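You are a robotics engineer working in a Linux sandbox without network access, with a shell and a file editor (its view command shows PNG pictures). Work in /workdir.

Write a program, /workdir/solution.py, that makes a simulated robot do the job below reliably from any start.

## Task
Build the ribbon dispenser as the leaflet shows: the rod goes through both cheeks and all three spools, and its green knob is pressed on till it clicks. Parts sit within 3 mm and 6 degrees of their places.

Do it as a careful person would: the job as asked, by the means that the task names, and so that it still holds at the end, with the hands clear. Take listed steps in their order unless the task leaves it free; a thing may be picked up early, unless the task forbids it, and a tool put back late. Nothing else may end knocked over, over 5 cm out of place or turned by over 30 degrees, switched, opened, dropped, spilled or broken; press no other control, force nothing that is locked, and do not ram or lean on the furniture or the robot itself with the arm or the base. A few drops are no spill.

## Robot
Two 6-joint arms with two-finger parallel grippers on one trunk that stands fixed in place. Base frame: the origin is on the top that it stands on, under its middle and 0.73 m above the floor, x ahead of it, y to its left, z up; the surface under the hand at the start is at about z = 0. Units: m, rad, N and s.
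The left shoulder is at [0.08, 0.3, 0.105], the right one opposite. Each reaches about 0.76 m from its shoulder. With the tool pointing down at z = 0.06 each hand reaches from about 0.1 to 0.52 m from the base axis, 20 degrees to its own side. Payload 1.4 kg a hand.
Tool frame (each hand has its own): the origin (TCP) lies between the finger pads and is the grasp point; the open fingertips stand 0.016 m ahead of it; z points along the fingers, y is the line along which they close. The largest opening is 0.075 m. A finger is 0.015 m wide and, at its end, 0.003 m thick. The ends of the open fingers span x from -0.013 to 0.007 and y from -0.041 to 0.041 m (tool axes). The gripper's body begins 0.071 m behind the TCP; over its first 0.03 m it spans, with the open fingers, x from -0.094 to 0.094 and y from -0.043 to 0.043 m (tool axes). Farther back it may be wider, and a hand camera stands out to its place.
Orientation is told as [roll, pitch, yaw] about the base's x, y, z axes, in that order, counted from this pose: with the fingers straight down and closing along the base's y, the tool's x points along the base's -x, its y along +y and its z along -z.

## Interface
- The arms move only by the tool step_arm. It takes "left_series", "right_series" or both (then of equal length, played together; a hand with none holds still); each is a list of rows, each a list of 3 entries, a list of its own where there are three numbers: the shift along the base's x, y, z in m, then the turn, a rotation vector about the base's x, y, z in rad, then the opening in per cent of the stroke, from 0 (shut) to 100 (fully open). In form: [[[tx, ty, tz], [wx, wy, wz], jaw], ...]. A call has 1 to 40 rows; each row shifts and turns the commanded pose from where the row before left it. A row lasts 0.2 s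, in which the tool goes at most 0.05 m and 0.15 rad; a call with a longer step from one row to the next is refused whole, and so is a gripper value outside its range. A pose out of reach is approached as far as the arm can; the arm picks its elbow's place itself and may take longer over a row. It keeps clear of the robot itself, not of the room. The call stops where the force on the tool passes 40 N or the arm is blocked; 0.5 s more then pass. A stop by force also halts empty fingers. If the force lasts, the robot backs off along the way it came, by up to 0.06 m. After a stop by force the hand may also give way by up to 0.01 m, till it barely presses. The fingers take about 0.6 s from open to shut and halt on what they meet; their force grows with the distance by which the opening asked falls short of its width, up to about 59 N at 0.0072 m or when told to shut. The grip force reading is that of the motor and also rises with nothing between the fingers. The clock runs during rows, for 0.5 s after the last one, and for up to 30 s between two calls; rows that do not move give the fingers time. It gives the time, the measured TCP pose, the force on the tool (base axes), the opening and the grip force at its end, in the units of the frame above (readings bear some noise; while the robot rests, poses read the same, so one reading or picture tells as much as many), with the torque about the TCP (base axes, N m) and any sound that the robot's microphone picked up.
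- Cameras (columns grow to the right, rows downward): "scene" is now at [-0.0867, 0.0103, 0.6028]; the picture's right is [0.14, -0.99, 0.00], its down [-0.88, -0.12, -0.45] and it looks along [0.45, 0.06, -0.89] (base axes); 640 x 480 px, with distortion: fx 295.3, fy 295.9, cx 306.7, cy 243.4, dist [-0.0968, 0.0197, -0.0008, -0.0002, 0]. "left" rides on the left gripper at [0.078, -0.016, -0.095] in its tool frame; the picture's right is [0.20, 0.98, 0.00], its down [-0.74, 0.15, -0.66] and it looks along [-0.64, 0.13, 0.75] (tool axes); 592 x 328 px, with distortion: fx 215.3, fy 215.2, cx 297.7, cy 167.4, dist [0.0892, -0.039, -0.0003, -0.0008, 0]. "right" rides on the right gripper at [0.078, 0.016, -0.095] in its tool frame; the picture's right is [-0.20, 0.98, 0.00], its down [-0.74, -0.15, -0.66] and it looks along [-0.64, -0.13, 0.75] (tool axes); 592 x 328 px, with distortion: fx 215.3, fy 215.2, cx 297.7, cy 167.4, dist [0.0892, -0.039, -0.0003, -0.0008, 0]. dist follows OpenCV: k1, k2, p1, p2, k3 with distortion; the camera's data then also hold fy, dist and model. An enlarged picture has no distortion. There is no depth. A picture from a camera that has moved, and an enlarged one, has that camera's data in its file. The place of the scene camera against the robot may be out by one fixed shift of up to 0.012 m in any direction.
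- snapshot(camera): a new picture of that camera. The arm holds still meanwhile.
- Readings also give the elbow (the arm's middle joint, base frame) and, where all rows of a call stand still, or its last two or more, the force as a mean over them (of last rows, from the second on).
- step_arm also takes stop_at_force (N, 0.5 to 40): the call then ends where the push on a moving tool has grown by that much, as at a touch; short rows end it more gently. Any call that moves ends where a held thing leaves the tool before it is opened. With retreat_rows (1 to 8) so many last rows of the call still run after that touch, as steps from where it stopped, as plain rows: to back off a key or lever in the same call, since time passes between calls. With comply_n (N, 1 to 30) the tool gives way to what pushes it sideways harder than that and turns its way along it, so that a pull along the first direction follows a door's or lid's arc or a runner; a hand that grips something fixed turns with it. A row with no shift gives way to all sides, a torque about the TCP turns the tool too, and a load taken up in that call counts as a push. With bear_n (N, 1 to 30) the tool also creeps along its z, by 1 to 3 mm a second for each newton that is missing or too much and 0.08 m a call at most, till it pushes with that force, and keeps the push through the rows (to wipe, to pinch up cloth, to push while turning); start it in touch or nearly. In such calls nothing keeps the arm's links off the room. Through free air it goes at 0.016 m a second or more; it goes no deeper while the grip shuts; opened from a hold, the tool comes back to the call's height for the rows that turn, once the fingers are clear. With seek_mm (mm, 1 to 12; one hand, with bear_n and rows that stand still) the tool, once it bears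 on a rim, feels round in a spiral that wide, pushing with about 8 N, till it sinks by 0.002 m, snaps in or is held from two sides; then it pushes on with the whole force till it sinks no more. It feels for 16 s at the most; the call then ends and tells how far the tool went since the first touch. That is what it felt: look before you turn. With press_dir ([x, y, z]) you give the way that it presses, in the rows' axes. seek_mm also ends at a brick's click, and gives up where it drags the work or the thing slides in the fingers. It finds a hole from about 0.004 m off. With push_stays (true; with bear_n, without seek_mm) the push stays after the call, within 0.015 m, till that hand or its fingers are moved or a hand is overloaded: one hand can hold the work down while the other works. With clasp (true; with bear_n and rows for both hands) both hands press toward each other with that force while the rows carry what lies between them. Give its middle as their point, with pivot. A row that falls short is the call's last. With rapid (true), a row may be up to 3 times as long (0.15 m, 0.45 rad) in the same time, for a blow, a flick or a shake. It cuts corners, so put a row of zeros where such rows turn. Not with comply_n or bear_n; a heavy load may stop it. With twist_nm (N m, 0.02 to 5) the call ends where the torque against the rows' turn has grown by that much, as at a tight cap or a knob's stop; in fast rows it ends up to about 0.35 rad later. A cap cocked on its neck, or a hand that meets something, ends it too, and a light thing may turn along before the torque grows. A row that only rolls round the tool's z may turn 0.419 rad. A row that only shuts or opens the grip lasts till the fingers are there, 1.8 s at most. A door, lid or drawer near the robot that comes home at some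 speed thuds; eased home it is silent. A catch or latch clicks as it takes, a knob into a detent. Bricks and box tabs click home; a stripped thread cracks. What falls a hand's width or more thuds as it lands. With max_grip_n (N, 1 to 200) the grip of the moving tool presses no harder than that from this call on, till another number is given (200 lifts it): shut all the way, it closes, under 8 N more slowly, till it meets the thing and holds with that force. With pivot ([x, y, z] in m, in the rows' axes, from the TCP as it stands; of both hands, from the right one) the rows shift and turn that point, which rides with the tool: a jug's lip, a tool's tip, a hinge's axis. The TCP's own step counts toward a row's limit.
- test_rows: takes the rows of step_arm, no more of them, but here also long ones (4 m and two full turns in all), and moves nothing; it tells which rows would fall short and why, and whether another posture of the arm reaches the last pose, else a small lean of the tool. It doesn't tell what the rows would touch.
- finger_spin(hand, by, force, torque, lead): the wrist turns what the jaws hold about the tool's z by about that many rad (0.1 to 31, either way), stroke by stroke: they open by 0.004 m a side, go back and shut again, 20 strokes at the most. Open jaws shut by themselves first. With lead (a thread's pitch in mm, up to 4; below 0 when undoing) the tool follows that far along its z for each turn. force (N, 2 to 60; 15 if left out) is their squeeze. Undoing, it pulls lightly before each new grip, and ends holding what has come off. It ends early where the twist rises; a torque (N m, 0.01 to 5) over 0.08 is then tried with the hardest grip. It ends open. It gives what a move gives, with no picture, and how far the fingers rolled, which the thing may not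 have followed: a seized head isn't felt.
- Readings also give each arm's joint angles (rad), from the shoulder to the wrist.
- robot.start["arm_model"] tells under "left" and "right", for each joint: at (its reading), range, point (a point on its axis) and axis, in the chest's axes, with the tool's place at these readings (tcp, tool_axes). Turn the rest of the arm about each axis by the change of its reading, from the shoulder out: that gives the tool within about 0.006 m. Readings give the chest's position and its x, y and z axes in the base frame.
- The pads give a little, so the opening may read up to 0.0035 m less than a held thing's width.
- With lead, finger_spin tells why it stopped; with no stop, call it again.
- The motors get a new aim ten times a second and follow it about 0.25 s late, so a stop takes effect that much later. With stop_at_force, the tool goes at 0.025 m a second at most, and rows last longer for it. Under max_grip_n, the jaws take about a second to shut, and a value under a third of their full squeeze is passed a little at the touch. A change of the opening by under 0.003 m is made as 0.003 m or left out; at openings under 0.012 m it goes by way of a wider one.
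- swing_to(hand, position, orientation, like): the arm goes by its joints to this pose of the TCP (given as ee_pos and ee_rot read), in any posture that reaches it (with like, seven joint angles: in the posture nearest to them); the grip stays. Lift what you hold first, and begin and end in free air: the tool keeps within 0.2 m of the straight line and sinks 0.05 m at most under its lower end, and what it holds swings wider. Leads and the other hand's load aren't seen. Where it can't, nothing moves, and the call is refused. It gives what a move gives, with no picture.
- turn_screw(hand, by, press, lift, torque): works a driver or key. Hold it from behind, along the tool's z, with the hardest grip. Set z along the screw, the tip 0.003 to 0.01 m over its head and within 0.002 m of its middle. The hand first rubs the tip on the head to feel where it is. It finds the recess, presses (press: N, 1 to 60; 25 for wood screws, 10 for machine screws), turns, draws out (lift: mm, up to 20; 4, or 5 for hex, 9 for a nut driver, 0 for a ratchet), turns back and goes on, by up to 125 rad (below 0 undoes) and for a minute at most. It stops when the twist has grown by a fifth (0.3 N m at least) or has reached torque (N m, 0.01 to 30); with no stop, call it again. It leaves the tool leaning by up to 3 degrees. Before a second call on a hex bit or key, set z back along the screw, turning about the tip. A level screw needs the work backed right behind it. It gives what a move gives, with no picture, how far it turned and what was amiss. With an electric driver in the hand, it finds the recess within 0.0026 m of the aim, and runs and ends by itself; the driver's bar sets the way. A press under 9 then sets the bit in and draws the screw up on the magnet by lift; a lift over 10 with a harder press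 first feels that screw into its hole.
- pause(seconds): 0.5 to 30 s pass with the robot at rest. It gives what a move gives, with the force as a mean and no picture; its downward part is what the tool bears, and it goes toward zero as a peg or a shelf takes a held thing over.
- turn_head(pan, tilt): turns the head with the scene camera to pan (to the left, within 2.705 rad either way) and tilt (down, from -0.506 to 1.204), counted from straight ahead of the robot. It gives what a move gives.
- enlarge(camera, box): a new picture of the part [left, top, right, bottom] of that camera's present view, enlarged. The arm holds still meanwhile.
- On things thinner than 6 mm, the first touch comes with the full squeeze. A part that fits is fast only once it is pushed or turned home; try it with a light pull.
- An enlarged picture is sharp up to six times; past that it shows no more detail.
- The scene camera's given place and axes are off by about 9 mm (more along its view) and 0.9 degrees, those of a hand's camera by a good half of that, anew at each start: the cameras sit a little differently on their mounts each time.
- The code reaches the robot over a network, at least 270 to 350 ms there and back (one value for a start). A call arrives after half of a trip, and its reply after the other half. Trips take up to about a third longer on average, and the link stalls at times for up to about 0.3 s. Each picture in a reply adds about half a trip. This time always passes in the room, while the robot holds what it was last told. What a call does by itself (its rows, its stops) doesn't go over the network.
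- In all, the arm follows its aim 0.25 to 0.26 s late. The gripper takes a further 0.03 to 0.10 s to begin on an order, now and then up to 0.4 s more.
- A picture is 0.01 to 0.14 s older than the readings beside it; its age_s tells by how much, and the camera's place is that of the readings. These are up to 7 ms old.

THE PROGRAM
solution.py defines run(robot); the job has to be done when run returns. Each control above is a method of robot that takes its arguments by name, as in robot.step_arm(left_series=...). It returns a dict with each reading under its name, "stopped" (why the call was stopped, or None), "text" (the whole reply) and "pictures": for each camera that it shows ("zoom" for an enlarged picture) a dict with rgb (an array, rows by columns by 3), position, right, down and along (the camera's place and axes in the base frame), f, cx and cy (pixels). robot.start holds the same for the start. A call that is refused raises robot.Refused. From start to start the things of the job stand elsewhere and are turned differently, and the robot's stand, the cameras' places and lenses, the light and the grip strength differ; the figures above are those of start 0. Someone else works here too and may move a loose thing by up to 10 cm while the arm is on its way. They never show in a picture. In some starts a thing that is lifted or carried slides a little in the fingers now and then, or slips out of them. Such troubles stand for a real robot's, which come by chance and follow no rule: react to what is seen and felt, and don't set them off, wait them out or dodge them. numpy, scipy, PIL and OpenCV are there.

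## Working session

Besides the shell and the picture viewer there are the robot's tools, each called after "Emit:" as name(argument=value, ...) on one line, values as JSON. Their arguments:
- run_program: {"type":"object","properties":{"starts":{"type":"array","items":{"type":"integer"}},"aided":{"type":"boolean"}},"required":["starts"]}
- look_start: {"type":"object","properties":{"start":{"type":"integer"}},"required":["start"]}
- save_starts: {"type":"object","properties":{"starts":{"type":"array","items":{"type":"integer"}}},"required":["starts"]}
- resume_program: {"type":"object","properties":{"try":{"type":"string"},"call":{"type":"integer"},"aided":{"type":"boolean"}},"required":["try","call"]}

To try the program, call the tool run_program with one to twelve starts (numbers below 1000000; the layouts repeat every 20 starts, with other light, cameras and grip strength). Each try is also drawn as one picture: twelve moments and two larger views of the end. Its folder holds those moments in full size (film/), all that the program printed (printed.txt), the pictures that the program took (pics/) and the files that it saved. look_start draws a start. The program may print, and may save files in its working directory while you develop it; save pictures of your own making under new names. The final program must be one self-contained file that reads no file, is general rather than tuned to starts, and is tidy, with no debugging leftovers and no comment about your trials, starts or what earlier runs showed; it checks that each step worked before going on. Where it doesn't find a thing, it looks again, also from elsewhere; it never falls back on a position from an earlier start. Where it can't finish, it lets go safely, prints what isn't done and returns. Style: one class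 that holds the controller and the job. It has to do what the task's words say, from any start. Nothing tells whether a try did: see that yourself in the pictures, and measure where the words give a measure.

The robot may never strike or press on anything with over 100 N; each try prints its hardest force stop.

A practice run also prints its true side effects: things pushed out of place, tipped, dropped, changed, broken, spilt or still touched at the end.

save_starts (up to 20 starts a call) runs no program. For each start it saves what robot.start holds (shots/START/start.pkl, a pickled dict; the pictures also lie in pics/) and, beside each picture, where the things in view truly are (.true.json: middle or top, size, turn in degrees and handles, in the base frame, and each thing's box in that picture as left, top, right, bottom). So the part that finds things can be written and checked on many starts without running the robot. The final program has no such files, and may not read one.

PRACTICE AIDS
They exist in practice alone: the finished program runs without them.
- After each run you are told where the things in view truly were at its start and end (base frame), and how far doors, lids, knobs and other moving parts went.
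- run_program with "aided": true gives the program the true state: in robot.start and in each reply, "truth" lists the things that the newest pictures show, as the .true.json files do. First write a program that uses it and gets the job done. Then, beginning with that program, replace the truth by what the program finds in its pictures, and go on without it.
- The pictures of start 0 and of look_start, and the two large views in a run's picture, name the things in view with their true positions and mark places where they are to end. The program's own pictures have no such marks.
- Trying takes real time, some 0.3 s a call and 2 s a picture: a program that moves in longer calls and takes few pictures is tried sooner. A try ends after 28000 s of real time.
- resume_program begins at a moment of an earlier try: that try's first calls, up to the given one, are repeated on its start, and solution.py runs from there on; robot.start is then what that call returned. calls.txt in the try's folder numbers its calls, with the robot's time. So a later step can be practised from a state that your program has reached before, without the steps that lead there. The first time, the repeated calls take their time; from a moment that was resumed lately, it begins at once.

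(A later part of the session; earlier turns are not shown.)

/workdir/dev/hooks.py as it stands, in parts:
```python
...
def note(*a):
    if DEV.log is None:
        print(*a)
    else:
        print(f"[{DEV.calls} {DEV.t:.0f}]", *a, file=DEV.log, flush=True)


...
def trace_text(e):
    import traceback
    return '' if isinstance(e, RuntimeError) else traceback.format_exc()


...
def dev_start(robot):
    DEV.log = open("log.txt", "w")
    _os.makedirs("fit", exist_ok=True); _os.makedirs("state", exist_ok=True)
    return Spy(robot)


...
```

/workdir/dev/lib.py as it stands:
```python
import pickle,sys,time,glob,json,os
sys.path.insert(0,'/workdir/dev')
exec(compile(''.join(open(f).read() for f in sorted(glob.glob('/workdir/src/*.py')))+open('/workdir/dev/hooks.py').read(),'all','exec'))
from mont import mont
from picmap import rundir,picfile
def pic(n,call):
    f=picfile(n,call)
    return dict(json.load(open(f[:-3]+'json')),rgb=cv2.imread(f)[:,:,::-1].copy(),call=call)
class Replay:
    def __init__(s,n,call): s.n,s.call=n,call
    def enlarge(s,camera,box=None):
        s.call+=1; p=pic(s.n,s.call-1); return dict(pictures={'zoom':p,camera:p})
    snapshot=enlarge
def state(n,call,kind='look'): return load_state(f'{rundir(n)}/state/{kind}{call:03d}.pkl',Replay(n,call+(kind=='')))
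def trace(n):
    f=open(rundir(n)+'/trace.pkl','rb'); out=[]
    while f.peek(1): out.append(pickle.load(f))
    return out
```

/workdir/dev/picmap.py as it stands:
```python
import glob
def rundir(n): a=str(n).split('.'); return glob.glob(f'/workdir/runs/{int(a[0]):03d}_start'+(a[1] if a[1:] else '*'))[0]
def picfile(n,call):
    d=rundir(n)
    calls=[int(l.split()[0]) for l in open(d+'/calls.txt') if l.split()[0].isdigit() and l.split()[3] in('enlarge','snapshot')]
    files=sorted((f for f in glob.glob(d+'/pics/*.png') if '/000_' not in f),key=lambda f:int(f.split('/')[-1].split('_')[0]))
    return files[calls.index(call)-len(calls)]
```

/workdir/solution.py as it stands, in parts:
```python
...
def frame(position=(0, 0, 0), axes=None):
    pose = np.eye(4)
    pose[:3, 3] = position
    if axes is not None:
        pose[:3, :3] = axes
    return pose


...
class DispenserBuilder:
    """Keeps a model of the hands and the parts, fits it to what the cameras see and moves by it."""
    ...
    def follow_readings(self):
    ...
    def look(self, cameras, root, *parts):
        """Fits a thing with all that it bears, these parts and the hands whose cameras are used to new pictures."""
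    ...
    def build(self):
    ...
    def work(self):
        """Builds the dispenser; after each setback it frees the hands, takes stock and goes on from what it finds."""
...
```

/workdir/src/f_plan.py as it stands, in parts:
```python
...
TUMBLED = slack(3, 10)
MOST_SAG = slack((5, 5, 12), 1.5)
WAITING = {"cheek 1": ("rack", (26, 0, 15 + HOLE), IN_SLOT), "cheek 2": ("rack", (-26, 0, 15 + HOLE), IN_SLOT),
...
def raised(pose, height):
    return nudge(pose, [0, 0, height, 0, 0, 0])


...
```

Emit:
run_program(starts=[61,63,64,65,66,67,68,69,70,73,74,75], aided=true)

```text
start 61: the program crashed; ended at 0 s after 0 calls; force stops 0; side effects: none; picture: runs/031_start61/film.png
truly, at the start (base frame, m): dispenser base middle [0.187, 0.053, 0.018], turned -168.0 degrees; red ribbon spool middle [0.363, 0.119, 0.036], turned 82.0 degrees; yellow ribbon spool middle [0.38, 0.234, 0.036], turned 82.0 degrees; blue ribbon spool middle [0.372, 0.179, 0.036], turned 82.0 degrees; dispenser cheek middle [0.241, 0.211, 0.037], turned 33.0 degrees; dispenser cheek middle [0.284, 0.239, 0.037], turned 33.0 degrees; dispenser rod middle [0.385, -0.131, 0.023], turned -106.0 degrees; end knob middle [0.364, -0.046, 0.022], turned 77.0 degrees; spool rest middle [0.371, 0.175, 0.009], turned -98.0 degrees; slotted rack middle [0.263, 0.225, 0.008], turned -57.0 degrees; letter l type block middle [0.386, 0.463, 0.012], turned -84.0 degrees; rod rest middle [0.363, -0.12, 0.012], turned -110.0 degrees; lock wedge middle [0.296, 0.472, 0.011], turned -86.0 degrees; letter a type block middle [0.372, 0.535, 0.012], turned -80.0 degrees; letter t type block middle [0.293, 0.542, 0.012], turned -105.0 degrees; dispenser leaflet middle [0.593, 0.059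, 0.133], turned -95.0 degrees
truly, at the end (base frame, m): dispenser base middle [0.187, 0.053, 0.018], turned -168.0 degrees; red ribbon spool middle [0.363, 0.119, 0.036], turned 82.0 degrees; yellow ribbon spool middle [0.38, 0.234, 0.036], turned 82.0 degrees; blue ribbon spool middle [0.372, 0.179, 0.036], turned 82.0 degrees; dispenser cheek middle [0.241, 0.211, 0.037], turned 33.0 degrees; dispenser cheek middle [0.284, 0.239, 0.037], turned 33.0 degrees; dispenser rod middle [0.385, -0.131, 0.023], turned -106.0 degrees; end knob middle [0.364, -0.046, 0.022], turned 77.0 degrees; spool rest middle [0.371, 0.175, 0.009], turned -98.0 degrees; slotted rack middle [0.263, 0.225, 0.008], turned -57.0 degrees; letter l type block middle [0.386, 0.463, 0.012], turned -84.0 degrees; rod rest middle [0.363, -0.12, 0.012], turned -110.0 degrees; lock wedge middle [0.296, 0.472, 0.011], turned -86.0 degrees; letter a type block middle [0.372, 0.535, 0.012], turned -80.0 degrees; letter t type block middle [0.293, 0.542, 0.012], turned -105.0 degrees; dispenser leaflet middle [0.593, 0.059, 0.133], turned -95.0 degrees
Traceback (most recent call last):
  File "solution.py", line 1966, in run
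    DispenserBuilder(dev_start(robot)).work()
    ~~~~~~~~~~~~~~~~^^^^^^^^^^^^^^^^^^
  File "solution.py", line 941, in __init__
    hand = self.hands[name] = body(name + " hand", None, None, self.read_pose(name), UNSIGHTED)
                                                                                     ^^^^^^^^^
NameError: name 'UNSIGHTED' is not defined

start 63: the program crashed; ended at 0 s after 0 calls; force stops 0; side effects: none; picture: runs/031_start63/film.png
truly, at the start (base frame, m): dispenser base middle [0.186, 0.002, 0.018], turned 51.0 degrees; red ribbon spool middle [0.328, 0.166, 0.036], turned 83.0 degrees; yellow ribbon spool middle [0.342, 0.281, 0.036], turned 83.0 degrees; blue ribbon spool middle [0.335, 0.225, 0.036], turned 83.0 degrees; dispenser cheek middle [0.157, 0.181, 0.037], turned 4.0 degrees; dispenser cheek middle [0.209, 0.185, 0.037], turned 4.0 degrees; dispenser rod middle [0.383, -0.165, 0.023], turned -76.0 degrees; end knob middle [0.322, -0.102, 0.022], turned 107.0 degrees; spool rest middle [0.335, 0.221, 0.009], turned -97.0 degrees; rod rest middle [0.358, -0.167, 0.012], turned -79.0 degrees; letter l type block middle [0.263, 0.394, 0.012], turned -75.0 degrees; letter a type block middle [0.239, 0.463, 0.012], turned -71.0 degrees; slotted rack middle [0.183, 0.183, 0.008], turned -86.0 degrees; dispenser leaflet middle [0.524, 0.041, 0.133], turned -85.0 degrees; letter t type block middle [0.159, 0.458, 0.012], turned -96.0 degrees; letter u type block middle [0.283, 0.566, 0.012], turned -157.0 degrees
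truly, at the end (base frame, m): dispenser base middle [0.186, 0.002, 0.018], turned 51.0 degrees; red ribbon spool middle [0.328, 0.166, 0.036], turned 83.0 degrees; yellow ribbon spool middle [0.342, 0.281, 0.036], turned 83.0 degrees; blue ribbon spool middle [0.335, 0.225, 0.036], turned 83.0 degrees; dispenser cheek middle [0.157, 0.181, 0.037], turned 4.0 degrees; dispenser cheek middle [0.209, 0.185, 0.037], turned 4.0 degrees; dispenser rod middle [0.383, -0.165, 0.023], turned -76.0 degrees; end knob middle [0.322, -0.102, 0.022], turned 107.0 degrees; spool rest middle [0.335, 0.221, 0.009], turned -97.0 degrees; rod rest middle [0.358, -0.167, 0.012], turned -79.0 degrees; letter l type block middle [0.263, 0.394, 0.012], turned -75.0 degrees; letter a type block middle [0.239, 0.463, 0.012], turned -71.0 degrees; slotted rack middle [0.183, 0.183, 0.008], turned -86.0 degrees; dispenser leaflet middle [0.524, 0.041, 0.133], turned -85.0 degrees; letter t type block middle [0.159, 0.458, 0.012], turned -96.0 degrees; letter u type block middle [0.283, 0.566, 0.012], turned -157.0 degrees
Traceback (most recent call last):
  File "solution.py", line 1966, in run
    DispenserBuilder(dev_start(robot)).work()
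    ~~~~~~~~~~~~~~~~^^^^^^^^^^^^^^^^^^
  File "solution.py", line 941, in __init__
    hand = self.hands[name] = body(name + " hand", None, None, self.read_pose(name), UNSIGHTED)
                                                                                     ^^^^^^^^^
NameError: name 'UNSIGHTED' is not defined

start 64: the program crashed; ended at 0 s after 0 calls; force stops 0; side effects: none; picture: runs/031_start64/film.png
truly, at the start (base frame, m): dispenser base middle [0.257, -0.007, 0.018], turned 53.0 degrees; red ribbon spool middle [0.4, 0.036, 0.036], turned 96.0 degrees; yellow ribbon spool middle [0.388, 0.151, 0.036], turned 96.0 degrees; blue ribbon spool middle [0.394, 0.095, 0.036], turned 96.0 degrees; dispenser cheek middle [0.222, 0.176, 0.037], turned 6.0 degrees; dispenser cheek middle [0.273, 0.181, 0.037], turned 6.0 degrees; dispenser rod middle [0.344, -0.237, 0.023], turned -66.0 degrees; end knob middle [0.273, -0.185, 0.022], turned 117.0 degrees; letter l type block middle [0.338, 0.296, 0.012], turned -74.0 degrees; letter a type block middle [0.313, 0.364, 0.012], turned -70.0 degrees; rod rest middle [0.319, -0.242, 0.012], turned -70.0 degrees; lock wedge middle [0.248, 0.289, 0.011], turned -76.0 degrees; letter t type block middle [0.233, 0.358, 0.012], turned -95.0 degrees; letter u type block middle [0.355, 0.467, 0.012], turned -156.0 degrees; slotted rack middle [0.248, 0.179, 0.008], turned -84.0 degrees; spool rest middle [0.394, 0.091, 0.009], turned -84.0 degrees
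truly, at the end (base frame, m): dispenser base middle [0.257, -0.007, 0.018], turned 53.0 degrees; red ribbon spool middle [0.4, 0.036, 0.036], turned 96.0 degrees; yellow ribbon spool middle [0.388, 0.151, 0.036], turned 96.0 degrees; blue ribbon spool middle [0.394, 0.095, 0.036], turned 96.0 degrees; dispenser cheek middle [0.222, 0.176, 0.037], turned 6.0 degrees; dispenser cheek middle [0.273, 0.181, 0.037], turned 6.0 degrees; dispenser rod middle [0.344, -0.237, 0.023], turned -66.0 degrees; end knob middle [0.273, -0.185, 0.022], turned 117.0 degrees; letter l type block middle [0.338, 0.296, 0.012], turned -74.0 degrees; letter a type block middle [0.313, 0.364, 0.012], turned -70.0 degrees; rod rest middle [0.319, -0.242, 0.012], turned -70.0 degrees; lock wedge middle [0.248, 0.289, 0.011], turned -76.0 degrees; letter t type block middle [0.233, 0.358, 0.012], turned -95.0 degrees; letter u type block middle [0.355, 0.467, 0.012], turned -156.0 degrees; slotted rack middle [0.248, 0.179, 0.008], turned -84.0 degrees; spool rest middle [0.394, 0.091, 0.009], turned -84.0 degrees
Traceback (most recent call last):
  File "solution.py", line 1966, in run
    DispenserBuilder(dev_start(robot)).work()
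    ~~~~~~~~~~~~~~~~^^^^^^^^^^^^^^^^^^
  File "solution.py", line 941, in __init__
    hand = self.hands[name] = body(name + " hand", None, None, self.read_pose(name), UNSIGHTED)
                                                                                     ^^^^^^^^^
NameError: name 'UNSIGHTED' is not defined

start 65: the program crashed; ended at 0 s after 0 calls; force stops 0; side effects: none; picture: runs/031_start65/film.png
truly, at the start (base frame, m): dispenser base middle [0.238, -0.103, 0.018], turned 35.0 degrees; red ribbon spool middle [0.425, 0.031, 0.036], turned 102.0 degrees; yellow ribbon spool middle [0.401, 0.145, 0.036], turned 102.0 degrees; blue ribbon spool middle [0.412, 0.09, 0.036], turned 102.0 degrees; dispenser cheek middle [0.158, 0.177, 0.037], turned -19.0 degrees; dispenser cheek middle [0.207, 0.161, 0.037], turned -19.0 degrees; dispenser rod middle [0.333, -0.335, 0.023], turned -76.0 degrees; end knob middle [0.271, -0.272, 0.022], turned 107.0 degrees; letter l type block middle [0.365, 0.283, 0.012], turned -77.0 degrees; letter a type block middle [0.343, 0.353, 0.012], turned -73.0 degrees; rod rest middle [0.308, -0.337, 0.012], turned -79.0 degrees; lock wedge middle [0.275, 0.281, 0.011], turned -79.0 degrees; letter t type block middle [0.264, 0.351, 0.012], turned -98.0 degrees; letter u type block middle [0.391, 0.454, 0.012], turned -159.0 degrees; spool rest middle [0.413, 0.086, 0.009], turned -78.0 degrees; letter h type block middle [0.395, 0.544, 0.012], turned -95.0 degrees
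truly, at the end (base frame, m): dispenser base middle [0.238, -0.103, 0.018], turned 35.0 degrees; red ribbon spool middle [0.425, 0.031, 0.036], turned 102.0 degrees; yellow ribbon spool middle [0.401, 0.145, 0.036], turned 102.0 degrees; blue ribbon spool middle [0.412, 0.09, 0.036], turned 102.0 degrees; dispenser cheek middle [0.158, 0.177, 0.037], turned -19.0 degrees; dispenser cheek middle [0.207, 0.161, 0.037], turned -19.0 degrees; dispenser rod middle [0.333, -0.335, 0.023], turned -76.0 degrees; end knob middle [0.271, -0.272, 0.022], turned 107.0 degrees; letter l type block middle [0.365, 0.283, 0.012], turned -77.0 degrees; letter a type block middle [0.343, 0.353, 0.012], turned -73.0 degrees; rod rest middle [0.308, -0.337, 0.012], turned -79.0 degrees; lock wedge middle [0.275, 0.281, 0.011], turned -79.0 degrees; letter t type block middle [0.264, 0.351, 0.012], turned -98.0 degrees; letter u type block middle [0.391, 0.454, 0.012], turned -159.0 degrees; spool rest middle [0.413, 0.086, 0.009], turned -78.0 degrees; letter h type block middle [0.395, 0.544, 0.012], turned -95.0 degrees
Traceback (most recent call last):
  File "solution.py", line 1966, in run
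    DispenserBuilder(dev_start(robot)).work()
    ~~~~~~~~~~~~~~~~^^^^^^^^^^^^^^^^^^
  File "solution.py", line 941, in __init__
    hand = self.hands[name] = body(name + " hand", None, None, self.read_pose(name), UNSIGHTED)
                                                                                     ^^^^^^^^^
NameError: name 'UNSIGHTED' is not defined

start 66: the program crashed; ended at 0 s after 0 calls; force stops 0; side effects: none; picture: runs/031_start66/film.png
truly, at the start (base frame, m): dispenser base middle [0.266, 0.013, 0.018], turned 106.0 degrees; red ribbon spool middle [0.411, 0.036, 0.036], turned 93.0 degrees; yellow ribbon spool middle [0.405, 0.151, 0.036], turned 93.0 degrees; blue ribbon spool middle [0.408, 0.096, 0.036], turned 93.0 degrees; dispenser cheek middle [0.211, 0.186, 0.037], turned 4.0 degrees; dispenser cheek middle [0.263, 0.19, 0.037], turned 4.0 degrees; dispenser rod middle [0.426, -0.195, 0.023], turned -52.0 degrees; end knob middle [0.345, -0.163, 0.022], turned 131.0 degrees; letter l type block middle [0.337, 0.364, 0.012], turned -73.0 degrees; rod rest middle [0.404, -0.207, 0.012], turned -56.0 degrees; lock wedge middle [0.248, 0.357, 0.011], turned -75.0 degrees; letter a type block middle [0.312, 0.432, 0.012], turned -69.0 degrees; slotted rack middle [0.237, 0.188, 0.008], turned -86.0 degrees; spool rest middle [0.408, 0.092, 0.009], turned -87.0 degrees; letter u type block middle [0.353, 0.536, 0.012], turned -155.0 degrees; dispenser leaflet middle [0.601, -0.056, 0.133], turned -87.0 degrees
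truly, at the end (base frame, m): dispenser base middle [0.266, 0.013, 0.018], turned 106.0 degrees; red ribbon spool middle [0.411, 0.036, 0.036], turned 93.0 degrees; yellow ribbon spool middle [0.405, 0.151, 0.036], turned 93.0 degrees; blue ribbon spool middle [0.408, 0.096, 0.036], turned 93.0 degrees; dispenser cheek middle [0.211, 0.186, 0.037], turned 4.0 degrees; dispenser cheek middle [0.263, 0.19, 0.037], turned 4.0 degrees; dispenser rod middle [0.426, -0.195, 0.023], turned -52.0 degrees; end knob middle [0.345, -0.163, 0.022], turned 131.0 degrees; letter l type block middle [0.337, 0.364, 0.012], turned -73.0 degrees; rod rest middle [0.404, -0.207, 0.012], turned -56.0 degrees; lock wedge middle [0.248, 0.357, 0.011], turned -75.0 degrees; letter a type block middle [0.312, 0.432, 0.012], turned -69.0 degrees; slotted rack middle [0.237, 0.188, 0.008], turned -86.0 degrees; spool rest middle [0.408, 0.092, 0.009], turned -87.0 degrees; letter u type block middle [0.353, 0.536, 0.012], turned -155.0 degrees; dispenser leaflet middle [0.601, -0.056, 0.133], turned -87.0 degrees
Traceback (most recent call last):
  File "solution.py", line 1966, in run
    DispenserBuilder(dev_start(robot)).work()
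    ~~~~~~~~~~~~~~~~^^^^^^^^^^^^^^^^^^
  File "solution.py", line 941, in __init__
    hand = self.hands[name] = body(name + " hand", None, None, self.read_pose(name), UNSIGHTED)
                                                                                     ^^^^^^^^^
NameError: name 'UNSIGHTED' is not defined

start 67: the program crashed; ended at 0 s after 0 calls; force stops 0; side effects: none; picture: runs/031_start67/film.png
truly, at the start (base frame, m): dispenser base middle [0.212, -0.048, 0.018], turned -112.0 degrees; red ribbon spool middle [0.334, -0.041, 0.036], turned 81.0 degrees; yellow ribbon spool middle [0.351, 0.074, 0.036], turned 81.0 degrees; blue ribbon spool middle [0.343, 0.018, 0.036], turned 81.0 degrees; dispenser cheek middle [0.122, 0.134, 0.037], turned -15.0 degrees; dispenser cheek middle [0.172, 0.12, 0.037], turned -15.0 degrees; dispenser rod middle [0.23, -0.34, 0.023], turned -105.0 degrees; end knob middle [0.207, -0.255, 0.022], turned 78.0 degrees; letter a type block middle [0.299, 0.311, 0.012], turned -79.0 degrees; letter l type block middle [0.312, 0.24, 0.012], turned -83.0 degrees; rod rest middle [0.207, -0.329, 0.012], turned -109.0 degrees; letter u type block middle [0.358, 0.406, 0.012], turned -165.0 degrees; letter t type block middle [0.219, 0.319, 0.012], turned -104.0 degrees; lock wedge middle [0.223, 0.248, 0.011], turned -85.0 degrees; letter h type block middle [0.372, 0.495, 0.012], turned -101.0 degrees; type leaflet middle [0.586, 0.495, 0.133], turned -95.0 degrees
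truly, at the end (base frame, m): dispenser base middle [0.212, -0.048, 0.018], turned -112.0 degrees; red ribbon spool middle [0.334, -0.041, 0.036], turned 81.0 degrees; yellow ribbon spool middle [0.351, 0.074, 0.036], turned 81.0 degrees; blue ribbon spool middle [0.343, 0.018, 0.036], turned 81.0 degrees; dispenser cheek middle [0.122, 0.134, 0.037], turned -15.0 degrees; dispenser cheek middle [0.172, 0.12, 0.037], turned -15.0 degrees; dispenser rod middle [0.23, -0.34, 0.023], turned -105.0 degrees; end knob middle [0.207, -0.255, 0.022], turned 78.0 degrees; letter a type block middle [0.299, 0.311, 0.012], turned -79.0 degrees; letter l type block middle [0.312, 0.24, 0.012], turned -83.0 degrees; rod rest middle [0.207, -0.329, 0.012], turned -109.0 degrees; letter u type block middle [0.358, 0.406, 0.012], turned -165.0 degrees; letter t type block middle [0.219, 0.319, 0.012], turned -104.0 degrees; lock wedge middle [0.223, 0.248, 0.011], turned -85.0 degrees; letter h type block middle [0.372, 0.495, 0.012], turned -101.0 degrees; type leaflet middle [0.586, 0.495, 0.133], turned -95.0 degrees
Traceback (most recent call last):
  File "solution.py", line 1966, in run
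    DispenserBuilder(dev_start(robot)).work()
    ~~~~~~~~~~~~~~~~^^^^^^^^^^^^^^^^^^
  File "solution.py", line 941, in __init__
    hand = self.hands[name] = body(name + " hand", None, None, self.read_pose(name), UNSIGHTED)
                                                                                     ^^^^^^^^^
NameError: name 'UNSIGHTED' is not defined

start 68: the program crashed; ended at 0 s after 0 calls; force stops 0; side effects: none; picture: runs/031_start68/film.png
truly, at the start (base frame, m): dispenser base middle [0.192, -0.125, 0.018], turned -30.0 degrees; red ribbon spool middle [0.342, 0.111, 0.036], turned 98.0 degrees; yellow ribbon spool middle [0.325, 0.226, 0.036], turned 98.0 degrees; blue ribbon spool middle [0.333, 0.17, 0.036], turned 98.0 degrees; dispenser cheek middle [0.121, 0.074, 0.037], turned 23.0 degrees; dispenser cheek middle [0.169, 0.094, 0.037], turned 23.0 degrees; dispenser rod middle [0.4, -0.203, 0.023], turned -74.0 degrees; end knob middle [0.337, -0.143, 0.022], turned 109.0 degrees; letter l type block middle [0.289, 0.281, 0.012], turned -73.0 degrees; rod rest middle [0.375, -0.206, 0.012], turned -78.0 degrees; letter a type block middle [0.262, 0.349, 0.012], turned -69.0 degrees; spool rest middle [0.334, 0.166, 0.009], turned -82.0 degrees; letter u type block middle [0.302, 0.453, 0.012], turned -155.0 degrees; lock wedge middle [0.199, 0.272, 0.011], turned -75.0 degrees; letter t type block middle [0.182, 0.341, 0.012], turned -94.0 degrees; letter h type block middle [0.299, 0.543, 0.012], turned -91.0 degrees
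truly, at the end (base frame, m): dispenser base middle [0.192, -0.125, 0.018], turned -30.0 degrees; red ribbon spool middle [0.342, 0.111, 0.036], turned 98.0 degrees; yellow ribbon spool middle [0.325, 0.226, 0.036], turned 98.0 degrees; blue ribbon spool middle [0.333, 0.17, 0.036], turned 98.0 degrees; dispenser cheek middle [0.121, 0.074, 0.037], turned 23.0 degrees; dispenser cheek middle [0.169, 0.094, 0.037], turned 23.0 degrees; dispenser rod middle [0.4, -0.203, 0.023], turned -74.0 degrees; end knob middle [0.337, -0.143, 0.022], turned 109.0 degrees; letter l type block middle [0.289, 0.281, 0.012], turned -73.0 degrees; rod rest middle [0.375, -0.206, 0.012], turned -78.0 degrees; letter a type block middle [0.262, 0.349, 0.012], turned -69.0 degrees; spool rest middle [0.334, 0.166, 0.009], turned -82.0 degrees; letter u type block middle [0.302, 0.453, 0.012], turned -155.0 degrees; lock wedge middle [0.199, 0.272, 0.011], turned -75.0 degrees; letter t type block middle [0.182, 0.341, 0.012], turned -94.0 degrees; letter h type block middle [0.299, 0.543, 0.012], turned -91.0 degrees
Traceback (most recent call last):
  File "solution.py", line 1966, in run
    DispenserBuilder(dev_start(robot)).work()
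    ~~~~~~~~~~~~~~~~^^^^^^^^^^^^^^^^^^
  File "solution.py", line 941, in __init__
    hand = self.hands[name] = body(name + " hand", None, None, self.read_pose(name), UNSIGHTED)
                                                                                     ^^^^^^^^^
NameError: name 'UNSIGHTED' is not defined

start 69: the program crashed; ended at 0 s after 0 calls; force stops 0; side effects: none; picture: runs/031_start69/film.png
truly, at the start (base frame, m): dispenser base middle [0.188, -0.015, 0.018], turned 134.0 degrees; red ribbon spool middle [0.399, 0.101, 0.036], turned 90.0 degrees; yellow ribbon spool middle [0.4, 0.217, 0.036], turned 90.0 degrees; blue ribbon spool middle [0.399, 0.161, 0.036], turned 90.0 degrees; dispenser cheek middle [0.19, 0.142, 0.037], turned 17.0 degrees; dispenser cheek middle [0.24, 0.157, 0.037], turned 17.0 degrees; dispenser rod middle [0.434, -0.122, 0.023], turned -69.0 degrees; end knob middle [0.366, -0.066, 0.022], turned 113.0 degrees; letter l type block middle [0.327, 0.357, 0.012], turned -73.0 degrees; spool rest middle [0.399, 0.157, 0.009], turned -90.0 degrees; letter a type block middle [0.301, 0.425, 0.012], turned -69.0 degrees; lock wedge middle [0.237, 0.349, 0.011], turned -75.0 degrees; rod rest middle [0.409, -0.126, 0.012], turned -73.0 degrees; slotted rack middle [0.215, 0.15, 0.008], turned -73.0 degrees; letter u type block middle [0.343, 0.528, 0.012], turned -155.0 degrees; dispenser leaflet middle [0.59, 0.067, 0.133], turned -82.0 degrees
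truly, at the end (base frame, m): dispenser base middle [0.188, -0.015, 0.018], turned 134.0 degrees; red ribbon spool middle [0.399, 0.101, 0.036], turned 90.0 degrees; yellow ribbon spool middle [0.4, 0.217, 0.036], turned 90.0 degrees; blue ribbon spool middle [0.399, 0.161, 0.036], turned 90.0 degrees; dispenser cheek middle [0.19, 0.142, 0.037], turned 17.0 degrees; dispenser cheek middle [0.24, 0.157, 0.037], turned 17.0 degrees; dispenser rod middle [0.434, -0.122, 0.023], turned -69.0 degrees; end knob middle [0.366, -0.066, 0.022], turned 113.0 degrees; letter l type block middle [0.327, 0.357, 0.012], turned -73.0 degrees; spool rest middle [0.399, 0.157, 0.009], turned -90.0 degrees; letter a type block middle [0.301, 0.425, 0.012], turned -69.0 degrees; lock wedge middle [0.237, 0.349, 0.011], turned -75.0 degrees; rod rest middle [0.409, -0.126, 0.012], turned -73.0 degrees; slotted rack middle [0.215, 0.15, 0.008], turned -73.0 degrees; letter u type block middle [0.343, 0.528, 0.012], turned -155.0 degrees; dispenser leaflet middle [0.59, 0.067, 0.133], turned -82.0 degrees
Traceback (most recent call last):
  File "solution.py", line 1966, in run
    DispenserBuilder(dev_start(robot)).work()
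    ~~~~~~~~~~~~~~~~^^^^^^^^^^^^^^^^^^
  File "solution.py", line 941, in __init__
    hand = self.hands[name] = body(name + " hand", None, None, self.read_pose(name), UNSIGHTED)
                                                                                     ^^^^^^^^^
NameError: name 'UNSIGHTED' is not defined

start 70: the program crashed; ended at 0 s after 0 calls; force stops 0; side effects: none; picture: runs/031_start70/film.png
truly, at the start (base frame, m): dispenser base middle [0.185, -0.059, 0.018], turned 41.0 degrees; red ribbon spool middle [0.402, 0.218, 0.036], turned 86.0 degrees; yellow ribbon spool middle [0.411, 0.334, 0.036], turned 86.0 degrees; blue ribbon spool middle [0.407, 0.278, 0.036], turned 86.0 degrees; dispenser cheek middle [0.253, 0.166, 0.037], turned -33.0 degrees; dispenser cheek middle [0.296, 0.137, 0.037], turned -33.0 degrees; dispenser rod middle [0.419, -0.204, 0.023], turned -93.0 degrees; end knob middle [0.379, -0.126, 0.022], turned 90.0 degrees; spool rest middle [0.406, 0.274, 0.009], turned -94.0 degrees; letter l type block middle [0.39, 0.392, 0.012], turned -84.0 degrees; rod rest middle [0.395, -0.198, 0.012], turned -97.0 degrees; lock wedge middle [0.3, 0.401, 0.011], turned -86.0 degrees; letter a type block middle [0.377, 0.464, 0.012], turned -80.0 degrees; slotted rack middle [0.275, 0.151, 0.008], turned -123.0 degrees; letter t type block middle [0.297, 0.472, 0.012], turned -105.0 degrees; letter u type block middle [0.436, 0.559, 0.012], turned -166.0 degrees
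truly, at the end (base frame, m): dispenser base middle [0.185, -0.059, 0.018], turned 41.0 degrees; red ribbon spool middle [0.402, 0.218, 0.036], turned 86.0 degrees; yellow ribbon spool middle [0.411, 0.334, 0.036], turned 86.0 degrees; blue ribbon spool middle [0.407, 0.278, 0.036], turned 86.0 degrees; dispenser cheek middle [0.253, 0.166, 0.037], turned -33.0 degrees; dispenser cheek middle [0.296, 0.137, 0.037], turned -33.0 degrees; dispenser rod middle [0.419, -0.204, 0.023], turned -93.0 degrees; end knob middle [0.379, -0.126, 0.022], turned 90.0 degrees; spool rest middle [0.406, 0.274, 0.009], turned -94.0 degrees; letter l type block middle [0.39, 0.392, 0.012], turned -84.0 degrees; rod rest middle [0.395, -0.198, 0.012], turned -97.0 degrees; lock wedge middle [0.3, 0.401, 0.011], turned -86.0 degrees; letter a type block middle [0.377, 0.464, 0.012], turned -80.0 degrees; slotted rack middle [0.275, 0.151, 0.008], turned -123.0 degrees; letter t type block middle [0.297, 0.472, 0.012], turned -105.0 degrees; letter u type block middle [0.436, 0.559, 0.012], turned -166.0 degrees
Traceback (most recent call last):
  File "solution.py", line 1966, in run
    DispenserBuilder(dev_start(robot)).work()
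    ~~~~~~~~~~~~~~~~^^^^^^^^^^^^^^^^^^
  File "solution.py", line 941, in __init__
    hand = self.hands[name] = body(name + " hand", None, None, self.read_pose(name), UNSIGHTED)
                                                                                     ^^^^^^^^^
NameError: name 'UNSIGHTED' is not defined

start 73: the program crashed; ended at 0 s after 0 calls; force stops 0; side effects: none; picture: runs/031_start73/film.png
truly, at the start (base frame, m): dispenser base middle [0.158, 0.051, 0.018], turned 136.0 degrees; red ribbon spool middle [0.421, -0.032, 0.036], turned 78.0 degrees; yellow ribbon spool middle [0.444, 0.082, 0.036], turned 78.0 degrees; blue ribbon spool middle [0.433, 0.027, 0.036], turned 78.0 degrees; dispenser cheek middle [0.28, 0.103, 0.037], turned 5.0 degrees; dispenser cheek middle [0.331, 0.108, 0.037], turned 5.0 degrees; dispenser rod middle [0.394, -0.374, 0.023], turned -103.0 degrees; end knob middle [0.368, -0.29, 0.022], turned 80.0 degrees; letter l type block middle [0.364, 0.257, 0.012], turned -75.0 degrees; letter a type block middle [0.34, 0.326, 0.012], turned -71.0 degrees; rod rest middle [0.371, -0.364, 0.012], turned -106.0 degrees; lock wedge middle [0.275, 0.252, 0.011], turned -77.0 degrees; letter u type block middle [0.385, 0.428, 0.012], turned -157.0 degrees; letter t type block middle [0.261, 0.321, 0.012], turned -96.0 degrees; slotted rack middle [0.305, 0.106, 0.008], turned -85.0 degrees; letter h type block middle [0.384, 0.518, 0.012], turned -93.0 degrees
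truly, at the end (base frame, m): dispenser base middle [0.158, 0.051, 0.018], turned 136.0 degrees; red ribbon spool middle [0.421, -0.032, 0.036], turned 78.0 degrees; yellow ribbon spool middle [0.444, 0.082, 0.036], turned 78.0 degrees; blue ribbon spool middle [0.433, 0.027, 0.036], turned 78.0 degrees; dispenser cheek middle [0.28, 0.103, 0.037], turned 5.0 degrees; dispenser cheek middle [0.331, 0.108, 0.037], turned 5.0 degrees; dispenser rod middle [0.394, -0.374, 0.023], turned -103.0 degrees; end knob middle [0.368, -0.29, 0.022], turned 80.0 degrees; letter l type block middle [0.364, 0.257, 0.012], turned -75.0 degrees; letter a type block middle [0.34, 0.326, 0.012], turned -71.0 degrees; rod rest middle [0.371, -0.364, 0.012], turned -106.0 degrees; lock wedge middle [0.275, 0.252, 0.011], turned -77.0 degrees; letter u type block middle [0.385, 0.428, 0.012], turned -157.0 degrees; letter t type block middle [0.261, 0.321, 0.012], turned -96.0 degrees; slotted rack middle [0.305, 0.106, 0.008], turned -85.0 degrees; letter h type block middle [0.384, 0.518, 0.012], turned -93.0 degrees
Traceback (most recent call last):
  File "solution.py", line 1966, in run
    DispenserBuilder(dev_start(robot)).work()
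    ~~~~~~~~~~~~~~~~^^^^^^^^^^^^^^^^^^
  File "solution.py", line 941, in __init__
    hand = self.hands[name] = body(name + " hand", None, None, self.read_pose(name), UNSIGHTED)
                                                                                     ^^^^^^^^^
NameError: name 'UNSIGHTED' is not defined

start 74: the program crashed; ended at 0 s after 0 calls; force stops 0; side effects: none; picture: runs/031_start74/film.png
truly, at the start (base frame, m): dispenser base middle [0.133, -0.03, 0.018], turned 105.0 degrees; red ribbon spool middle [0.331, 0.109, 0.036], turned 82.0 degrees; yellow ribbon spool middle [0.346, 0.224, 0.036], turned 82.0 degrees; blue ribbon spool middle [0.339, 0.169, 0.036], turned 82.0 degrees; dispenser cheek middle [0.133, 0.202, 0.037], turned -29.0 degrees; dispenser cheek middle [0.179, 0.177, 0.037], turned -29.0 degrees; dispenser rod middle [0.284, -0.299, 0.023], turned -73.0 degrees; end knob middle [0.219, -0.239, 0.022], turned 110.0 degrees; letter l type block middle [0.295, 0.326, 0.012], turned -75.0 degrees; spool rest middle [0.338, 0.165, 0.009], turned -98.0 degrees; rod rest middle [0.259, -0.302, 0.012], turned -76.0 degrees; letter a type block middle [0.271, 0.395, 0.012], turned -71.0 degrees; lock wedge middle [0.205, 0.321, 0.011], turned -77.0 degrees; letter u type block middle [0.316, 0.497, 0.012], turned -157.0 degrees; dispenser leaflet middle [0.546, -0.081, 0.133], turned -91.0 degrees; slotted rack middle [0.156, 0.189, 0.008], turned -119.0 degrees
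truly, at the end (base frame, m): dispenser base middle [0.133, -0.03, 0.018], turned 105.0 degrees; red ribbon spool middle [0.331, 0.109, 0.036], turned 82.0 degrees; yellow ribbon spool middle [0.346, 0.224, 0.036], turned 82.0 degrees; blue ribbon spool middle [0.339, 0.169, 0.036], turned 82.0 degrees; dispenser cheek middle [0.133, 0.202, 0.037], turned -29.0 degrees; dispenser cheek middle [0.179, 0.177, 0.037], turned -29.0 degrees; dispenser rod middle [0.284, -0.299, 0.023], turned -73.0 degrees; end knob middle [0.219, -0.239, 0.022], turned 110.0 degrees; letter l type block middle [0.295, 0.326, 0.012], turned -75.0 degrees; spool rest middle [0.338, 0.165, 0.009], turned -98.0 degrees; rod rest middle [0.259, -0.302, 0.012], turned -76.0 degrees; letter a type block middle [0.271, 0.395, 0.012], turned -71.0 degrees; lock wedge middle [0.205, 0.321, 0.011], turned -77.0 degrees; letter u type block middle [0.316, 0.497, 0.012], turned -157.0 degrees; dispenser leaflet middle [0.546, -0.081, 0.133], turned -91.0 degrees; slotted rack middle [0.156, 0.189, 0.008], turned -119.0 degrees
Traceback (most recent call last):
  File "solution.py", line 1966, in run
    DispenserBuilder(dev_start(robot)).work()
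    ~~~~~~~~~~~~~~~~^^^^^^^^^^^^^^^^^^
  File "solution.py", line 941, in __init__
    hand = self.hands[name] = body(name + " hand", None, None, self.read_pose(name), UNSIGHTED)
                                                                                     ^^^^^^^^^
NameError: name 'UNSIGHTED' is not defined

start 75: the program crashed; ended at 0 s after 0 calls; force stops 0; side effects: none; picture: runs/031_start75/film.png
truly, at the start (base frame, m): dispenser base middle [0.216, -0.05, 0.018], turned -116.0 degrees; red ribbon spool middle [0.398, 0.049, 0.036], turned 85.0 degrees; yellow ribbon spool middle [0.409, 0.164, 0.036], turned 85.0 degrees; blue ribbon spool middle [0.404, 0.109, 0.036], turned 85.0 degrees; dispenser cheek middle [0.136, 0.191, 0.037], turned -25.0 degrees; dispenser cheek middle [0.183, 0.169, 0.037], turned -25.0 degrees; dispenser rod middle [0.394, -0.136, 0.023], turned -96.0 degrees; end knob middle [0.359, -0.056, 0.022], turned 87.0 degrees; letter l type block middle [0.324, 0.352, 0.012], turned -82.0 degrees; letter a type block middle [0.309, 0.423, 0.012], turned -78.0 degrees; lock wedge middle [0.234, 0.358, 0.011], turned -84.0 degrees; rod rest middle [0.37, -0.129, 0.012], turned -100.0 degrees; spool rest middle [0.403, 0.105, 0.009], turned -95.0 degrees; letter u type block middle [0.365, 0.519, 0.012], turned -164.0 degrees; dispenser leaflet middle [0.55, -0.064, 0.133], turned -94.0 degrees; slotted rack middle [0.16, 0.18, 0.008], turned -115.0 degrees
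truly, at the end (base frame, m): dispenser base middle [0.216, -0.05, 0.018], turned -116.0 degrees; red ribbon spool middle [0.398, 0.049, 0.036], turned 85.0 degrees; yellow ribbon spool middle [0.409, 0.164, 0.036], turned 85.0 degrees; blue ribbon spool middle [0.404, 0.109, 0.036], turned 85.0 degrees; dispenser cheek middle [0.136, 0.191, 0.037], turned -25.0 degrees; dispenser cheek middle [0.183, 0.169, 0.037], turned -25.0 degrees; dispenser rod middle [0.394, -0.136, 0.023], turned -96.0 degrees; end knob middle [0.359, -0.056, 0.022], turned 87.0 degrees; letter l type block middle [0.324, 0.352, 0.012], turned -82.0 degrees; letter a type block middle [0.309, 0.423, 0.012], turned -78.0 degrees; lock wedge middle [0.234, 0.358, 0.011], turned -84.0 degrees; rod rest middle [0.37, -0.129, 0.012], turned -100.0 degrees; spool rest middle [0.403, 0.105, 0.009], turned -95.0 degrees; letter u type block middle [0.365, 0.519, 0.012], turned -164.0 degrees; dispenser leaflet middle [0.55, -0.064, 0.133], turned -94.0 degrees; slotted rack middle [0.16, 0.18, 0.008], turned -115.0 degrees
Traceback (most recent call last):
  File "solution.py", line 1966, in run
    DispenserBuilder(dev_start(robot)).work()
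    ~~~~~~~~~~~~~~~~^^^^^^^^^^^^^^^^^^
  File "solution.py", line 941, in __init__
    hand = self.hands[name] = body(name + " hand", None, None, self.read_pose(name), UNSIGHTED)
                                                                                     ^^^^^^^^^
NameError: name 'UNSIGHTED' is not defined
```

```bash
cd /workdir && sed -i 's/^MOST_SAG = /UNSIGHTED = slack(8, 3)\nMOST_SAG = /' src/f_plan.py && cat > dev/build.py <<'EOF'
"""build.py [tail.py]: development build (with hooks); build.py final: the clean file."""
import glob,sys,re,dis,builtins,ast
src=''.join(open(f).read() for f in sorted(glob.glob('/workdir/src/*.py')))
if sys.argv[1:]==['final']:
    src=re.sub(r'(?m)^ *(note|checkpoint)\(.*\n','',src)
else:
    src+=open('/workdir/dev/hooks.py').read()+'\n\n'+open(sys.argv[1]).read()
code=compile(src,'s','exec'); g={}; exec(code,g)
def walk(c):
    for i in dis.get_instructions(c):
        if i.opname=='LOAD_GLOBAL': assert i.argval in g or hasattr(builtins,i.argval),('undefined',i.argval,c.co_name)
    for k in c.co_consts:
        if hasattr(k,'co_code'): walk(k)
walk(code)
import inspect
tree=ast.parse(src); cls=g['DispenserBuilder']
stored={n.attr for n in ast.walk(tree) if isinstance(n,ast.Attribute) and isinstance(n.ctx,ast.Store)}
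for n in ast.walk(tree):
    if isinstance(n,ast.Attribute) and getattr(n.value,'id','')=='self': assert n.attr in stored or hasattr(cls,n.attr),('no attr',n.attr)
    if isinstance(n,ast.Call) and not any(isinstance(a,ast.Starred) for a in n.args) and all(k.arg for k in n.keywords):
        f,extra=None,0
        if isinstance(n.func,ast.Name) and inspect.isfunction(g.get(n.func.id)): f=g[n.func.id]
        if isinstance(n.func,ast.Attribute) and getattr(n.func.value,'id','') in('self','job') and hasattr(cls,n.func.attr): f,extra=getattr(cls,n.func.attr),1
        if f:
            try: inspect.signature(f).bind(*[0]*(len(n.args)+extra),**{k.arg:0 for k in n.keywords})
            except TypeError as e: raise SystemExit(f'bad call line {n.lineno}: {ast.unparse(n)} {e}')
open('/workdir/solution.py','w').write(src); print(src.count('\n'),'lines')
EOF
cat > dev/r_a.py <<'EOF'
ATTEMPTS = 6


def run(robot):
    dev_work(DispenserBuilder(dev_start(robot)))
EOF
cat >> dev/hooks.py <<'EOF'


def dev_work(job):
    try:
        job.work()
    except Exception as e:
        note("TROUBLE CRASH", repr(e), trace_text(e))
        print("CRASH", repr(e))
EOF
python3 dev/build.py dev/r_a.py && cd dev && python3 - <<'EOF'
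from lib import *
for n,c in (('30.54',69),('30.54',392),('30.42',214),('30.42',377)):
    job=state(n,c); job.overview=None
    for h in job.hands.values():
        h.sighted=raised(h.local,0.05) if c==392 else frame()
    job.follow_readings()
    a,k=job.extra; job.look(*a,**k)
EOF
```

```text
1975 lines
   lock rack [19, 19, 19]
BLIND   fit s69 rack:17 c1:- c2:-
   lock left hand [528, 528, 222]
   lock cheek 1 [139, 138]
  fit l70 rack:95 c1:87 c2:89
   hand left (-4.2 -2.0 2.3 | -0.3 0.0 0.1) error (-11.3 -4.9 -3.8 | -2.0 0.5 1.4) [1.302, -0.374, 2.206, 1.459, 1.702, -0.796] 8.0
   lock right hand [52, 52, 52, 52, 51, 50, 50]
  fit r392 rod:58
   hand right (-0.5 0.3 -0.2 | 0.0 0.0 0.0) error (0.2 1.5 1.0 | 0.3 -0.5 0.5) [0.087, 0.129, 2.122, 0.934, 1.018, -1.649] 4.0
   lock base [1086, 1080]
   lock left hand [485, 481, 328]
   lock right hand [91, 48, 26]
   lock rod [355, 354]
  fit s214,l215,r216 base:89,76,86 c1:95,77,76 c2:89,89,73 red:51,52,- yellow:74,45,- blue:70,67,32 rod:84,63,87
   hand left (3.3 -0.7 -0.3 | 0.1 0.3 1.1) error (-2.3 5.5 -0.5 | 0.6 2.5 2.5) [0.62, 0.309, 1.508, 1.18, 0.99, -1.372] 8.0
   hand right (0.3 3.6 3.2 | 0.0 0.5 -0.2) error (1.1 2.9 2.1 | 0.4 -2.9 2.2) [0.023, -0.417, 2.435, 1.141, 0.977, -1.496] 8.0Traceback (most recent call last):
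  File "<stdin>", line 3, in <module>
  File "/workdir/dev/lib.py", line 14, in state
    def state(n,call,kind='look'): return load_state(f'{rundir(n)}/state/{kind}{call:03d}.pkl',Replay(n,call+(kind=='')))
                                          ~~~~~~~~~~^^^^^^^^^^^^^^^^^^^^^^^^^^^^^^^^^^^^^^^^^^^^^^^^^^^^^^^^^^^^^^^^^^^^^
  File "all", line 1910, in load_state
FileNotFoundError: [Errno 2] No such file or directory: '/workdir/runs/030_start42/state/look377.pkl'
```

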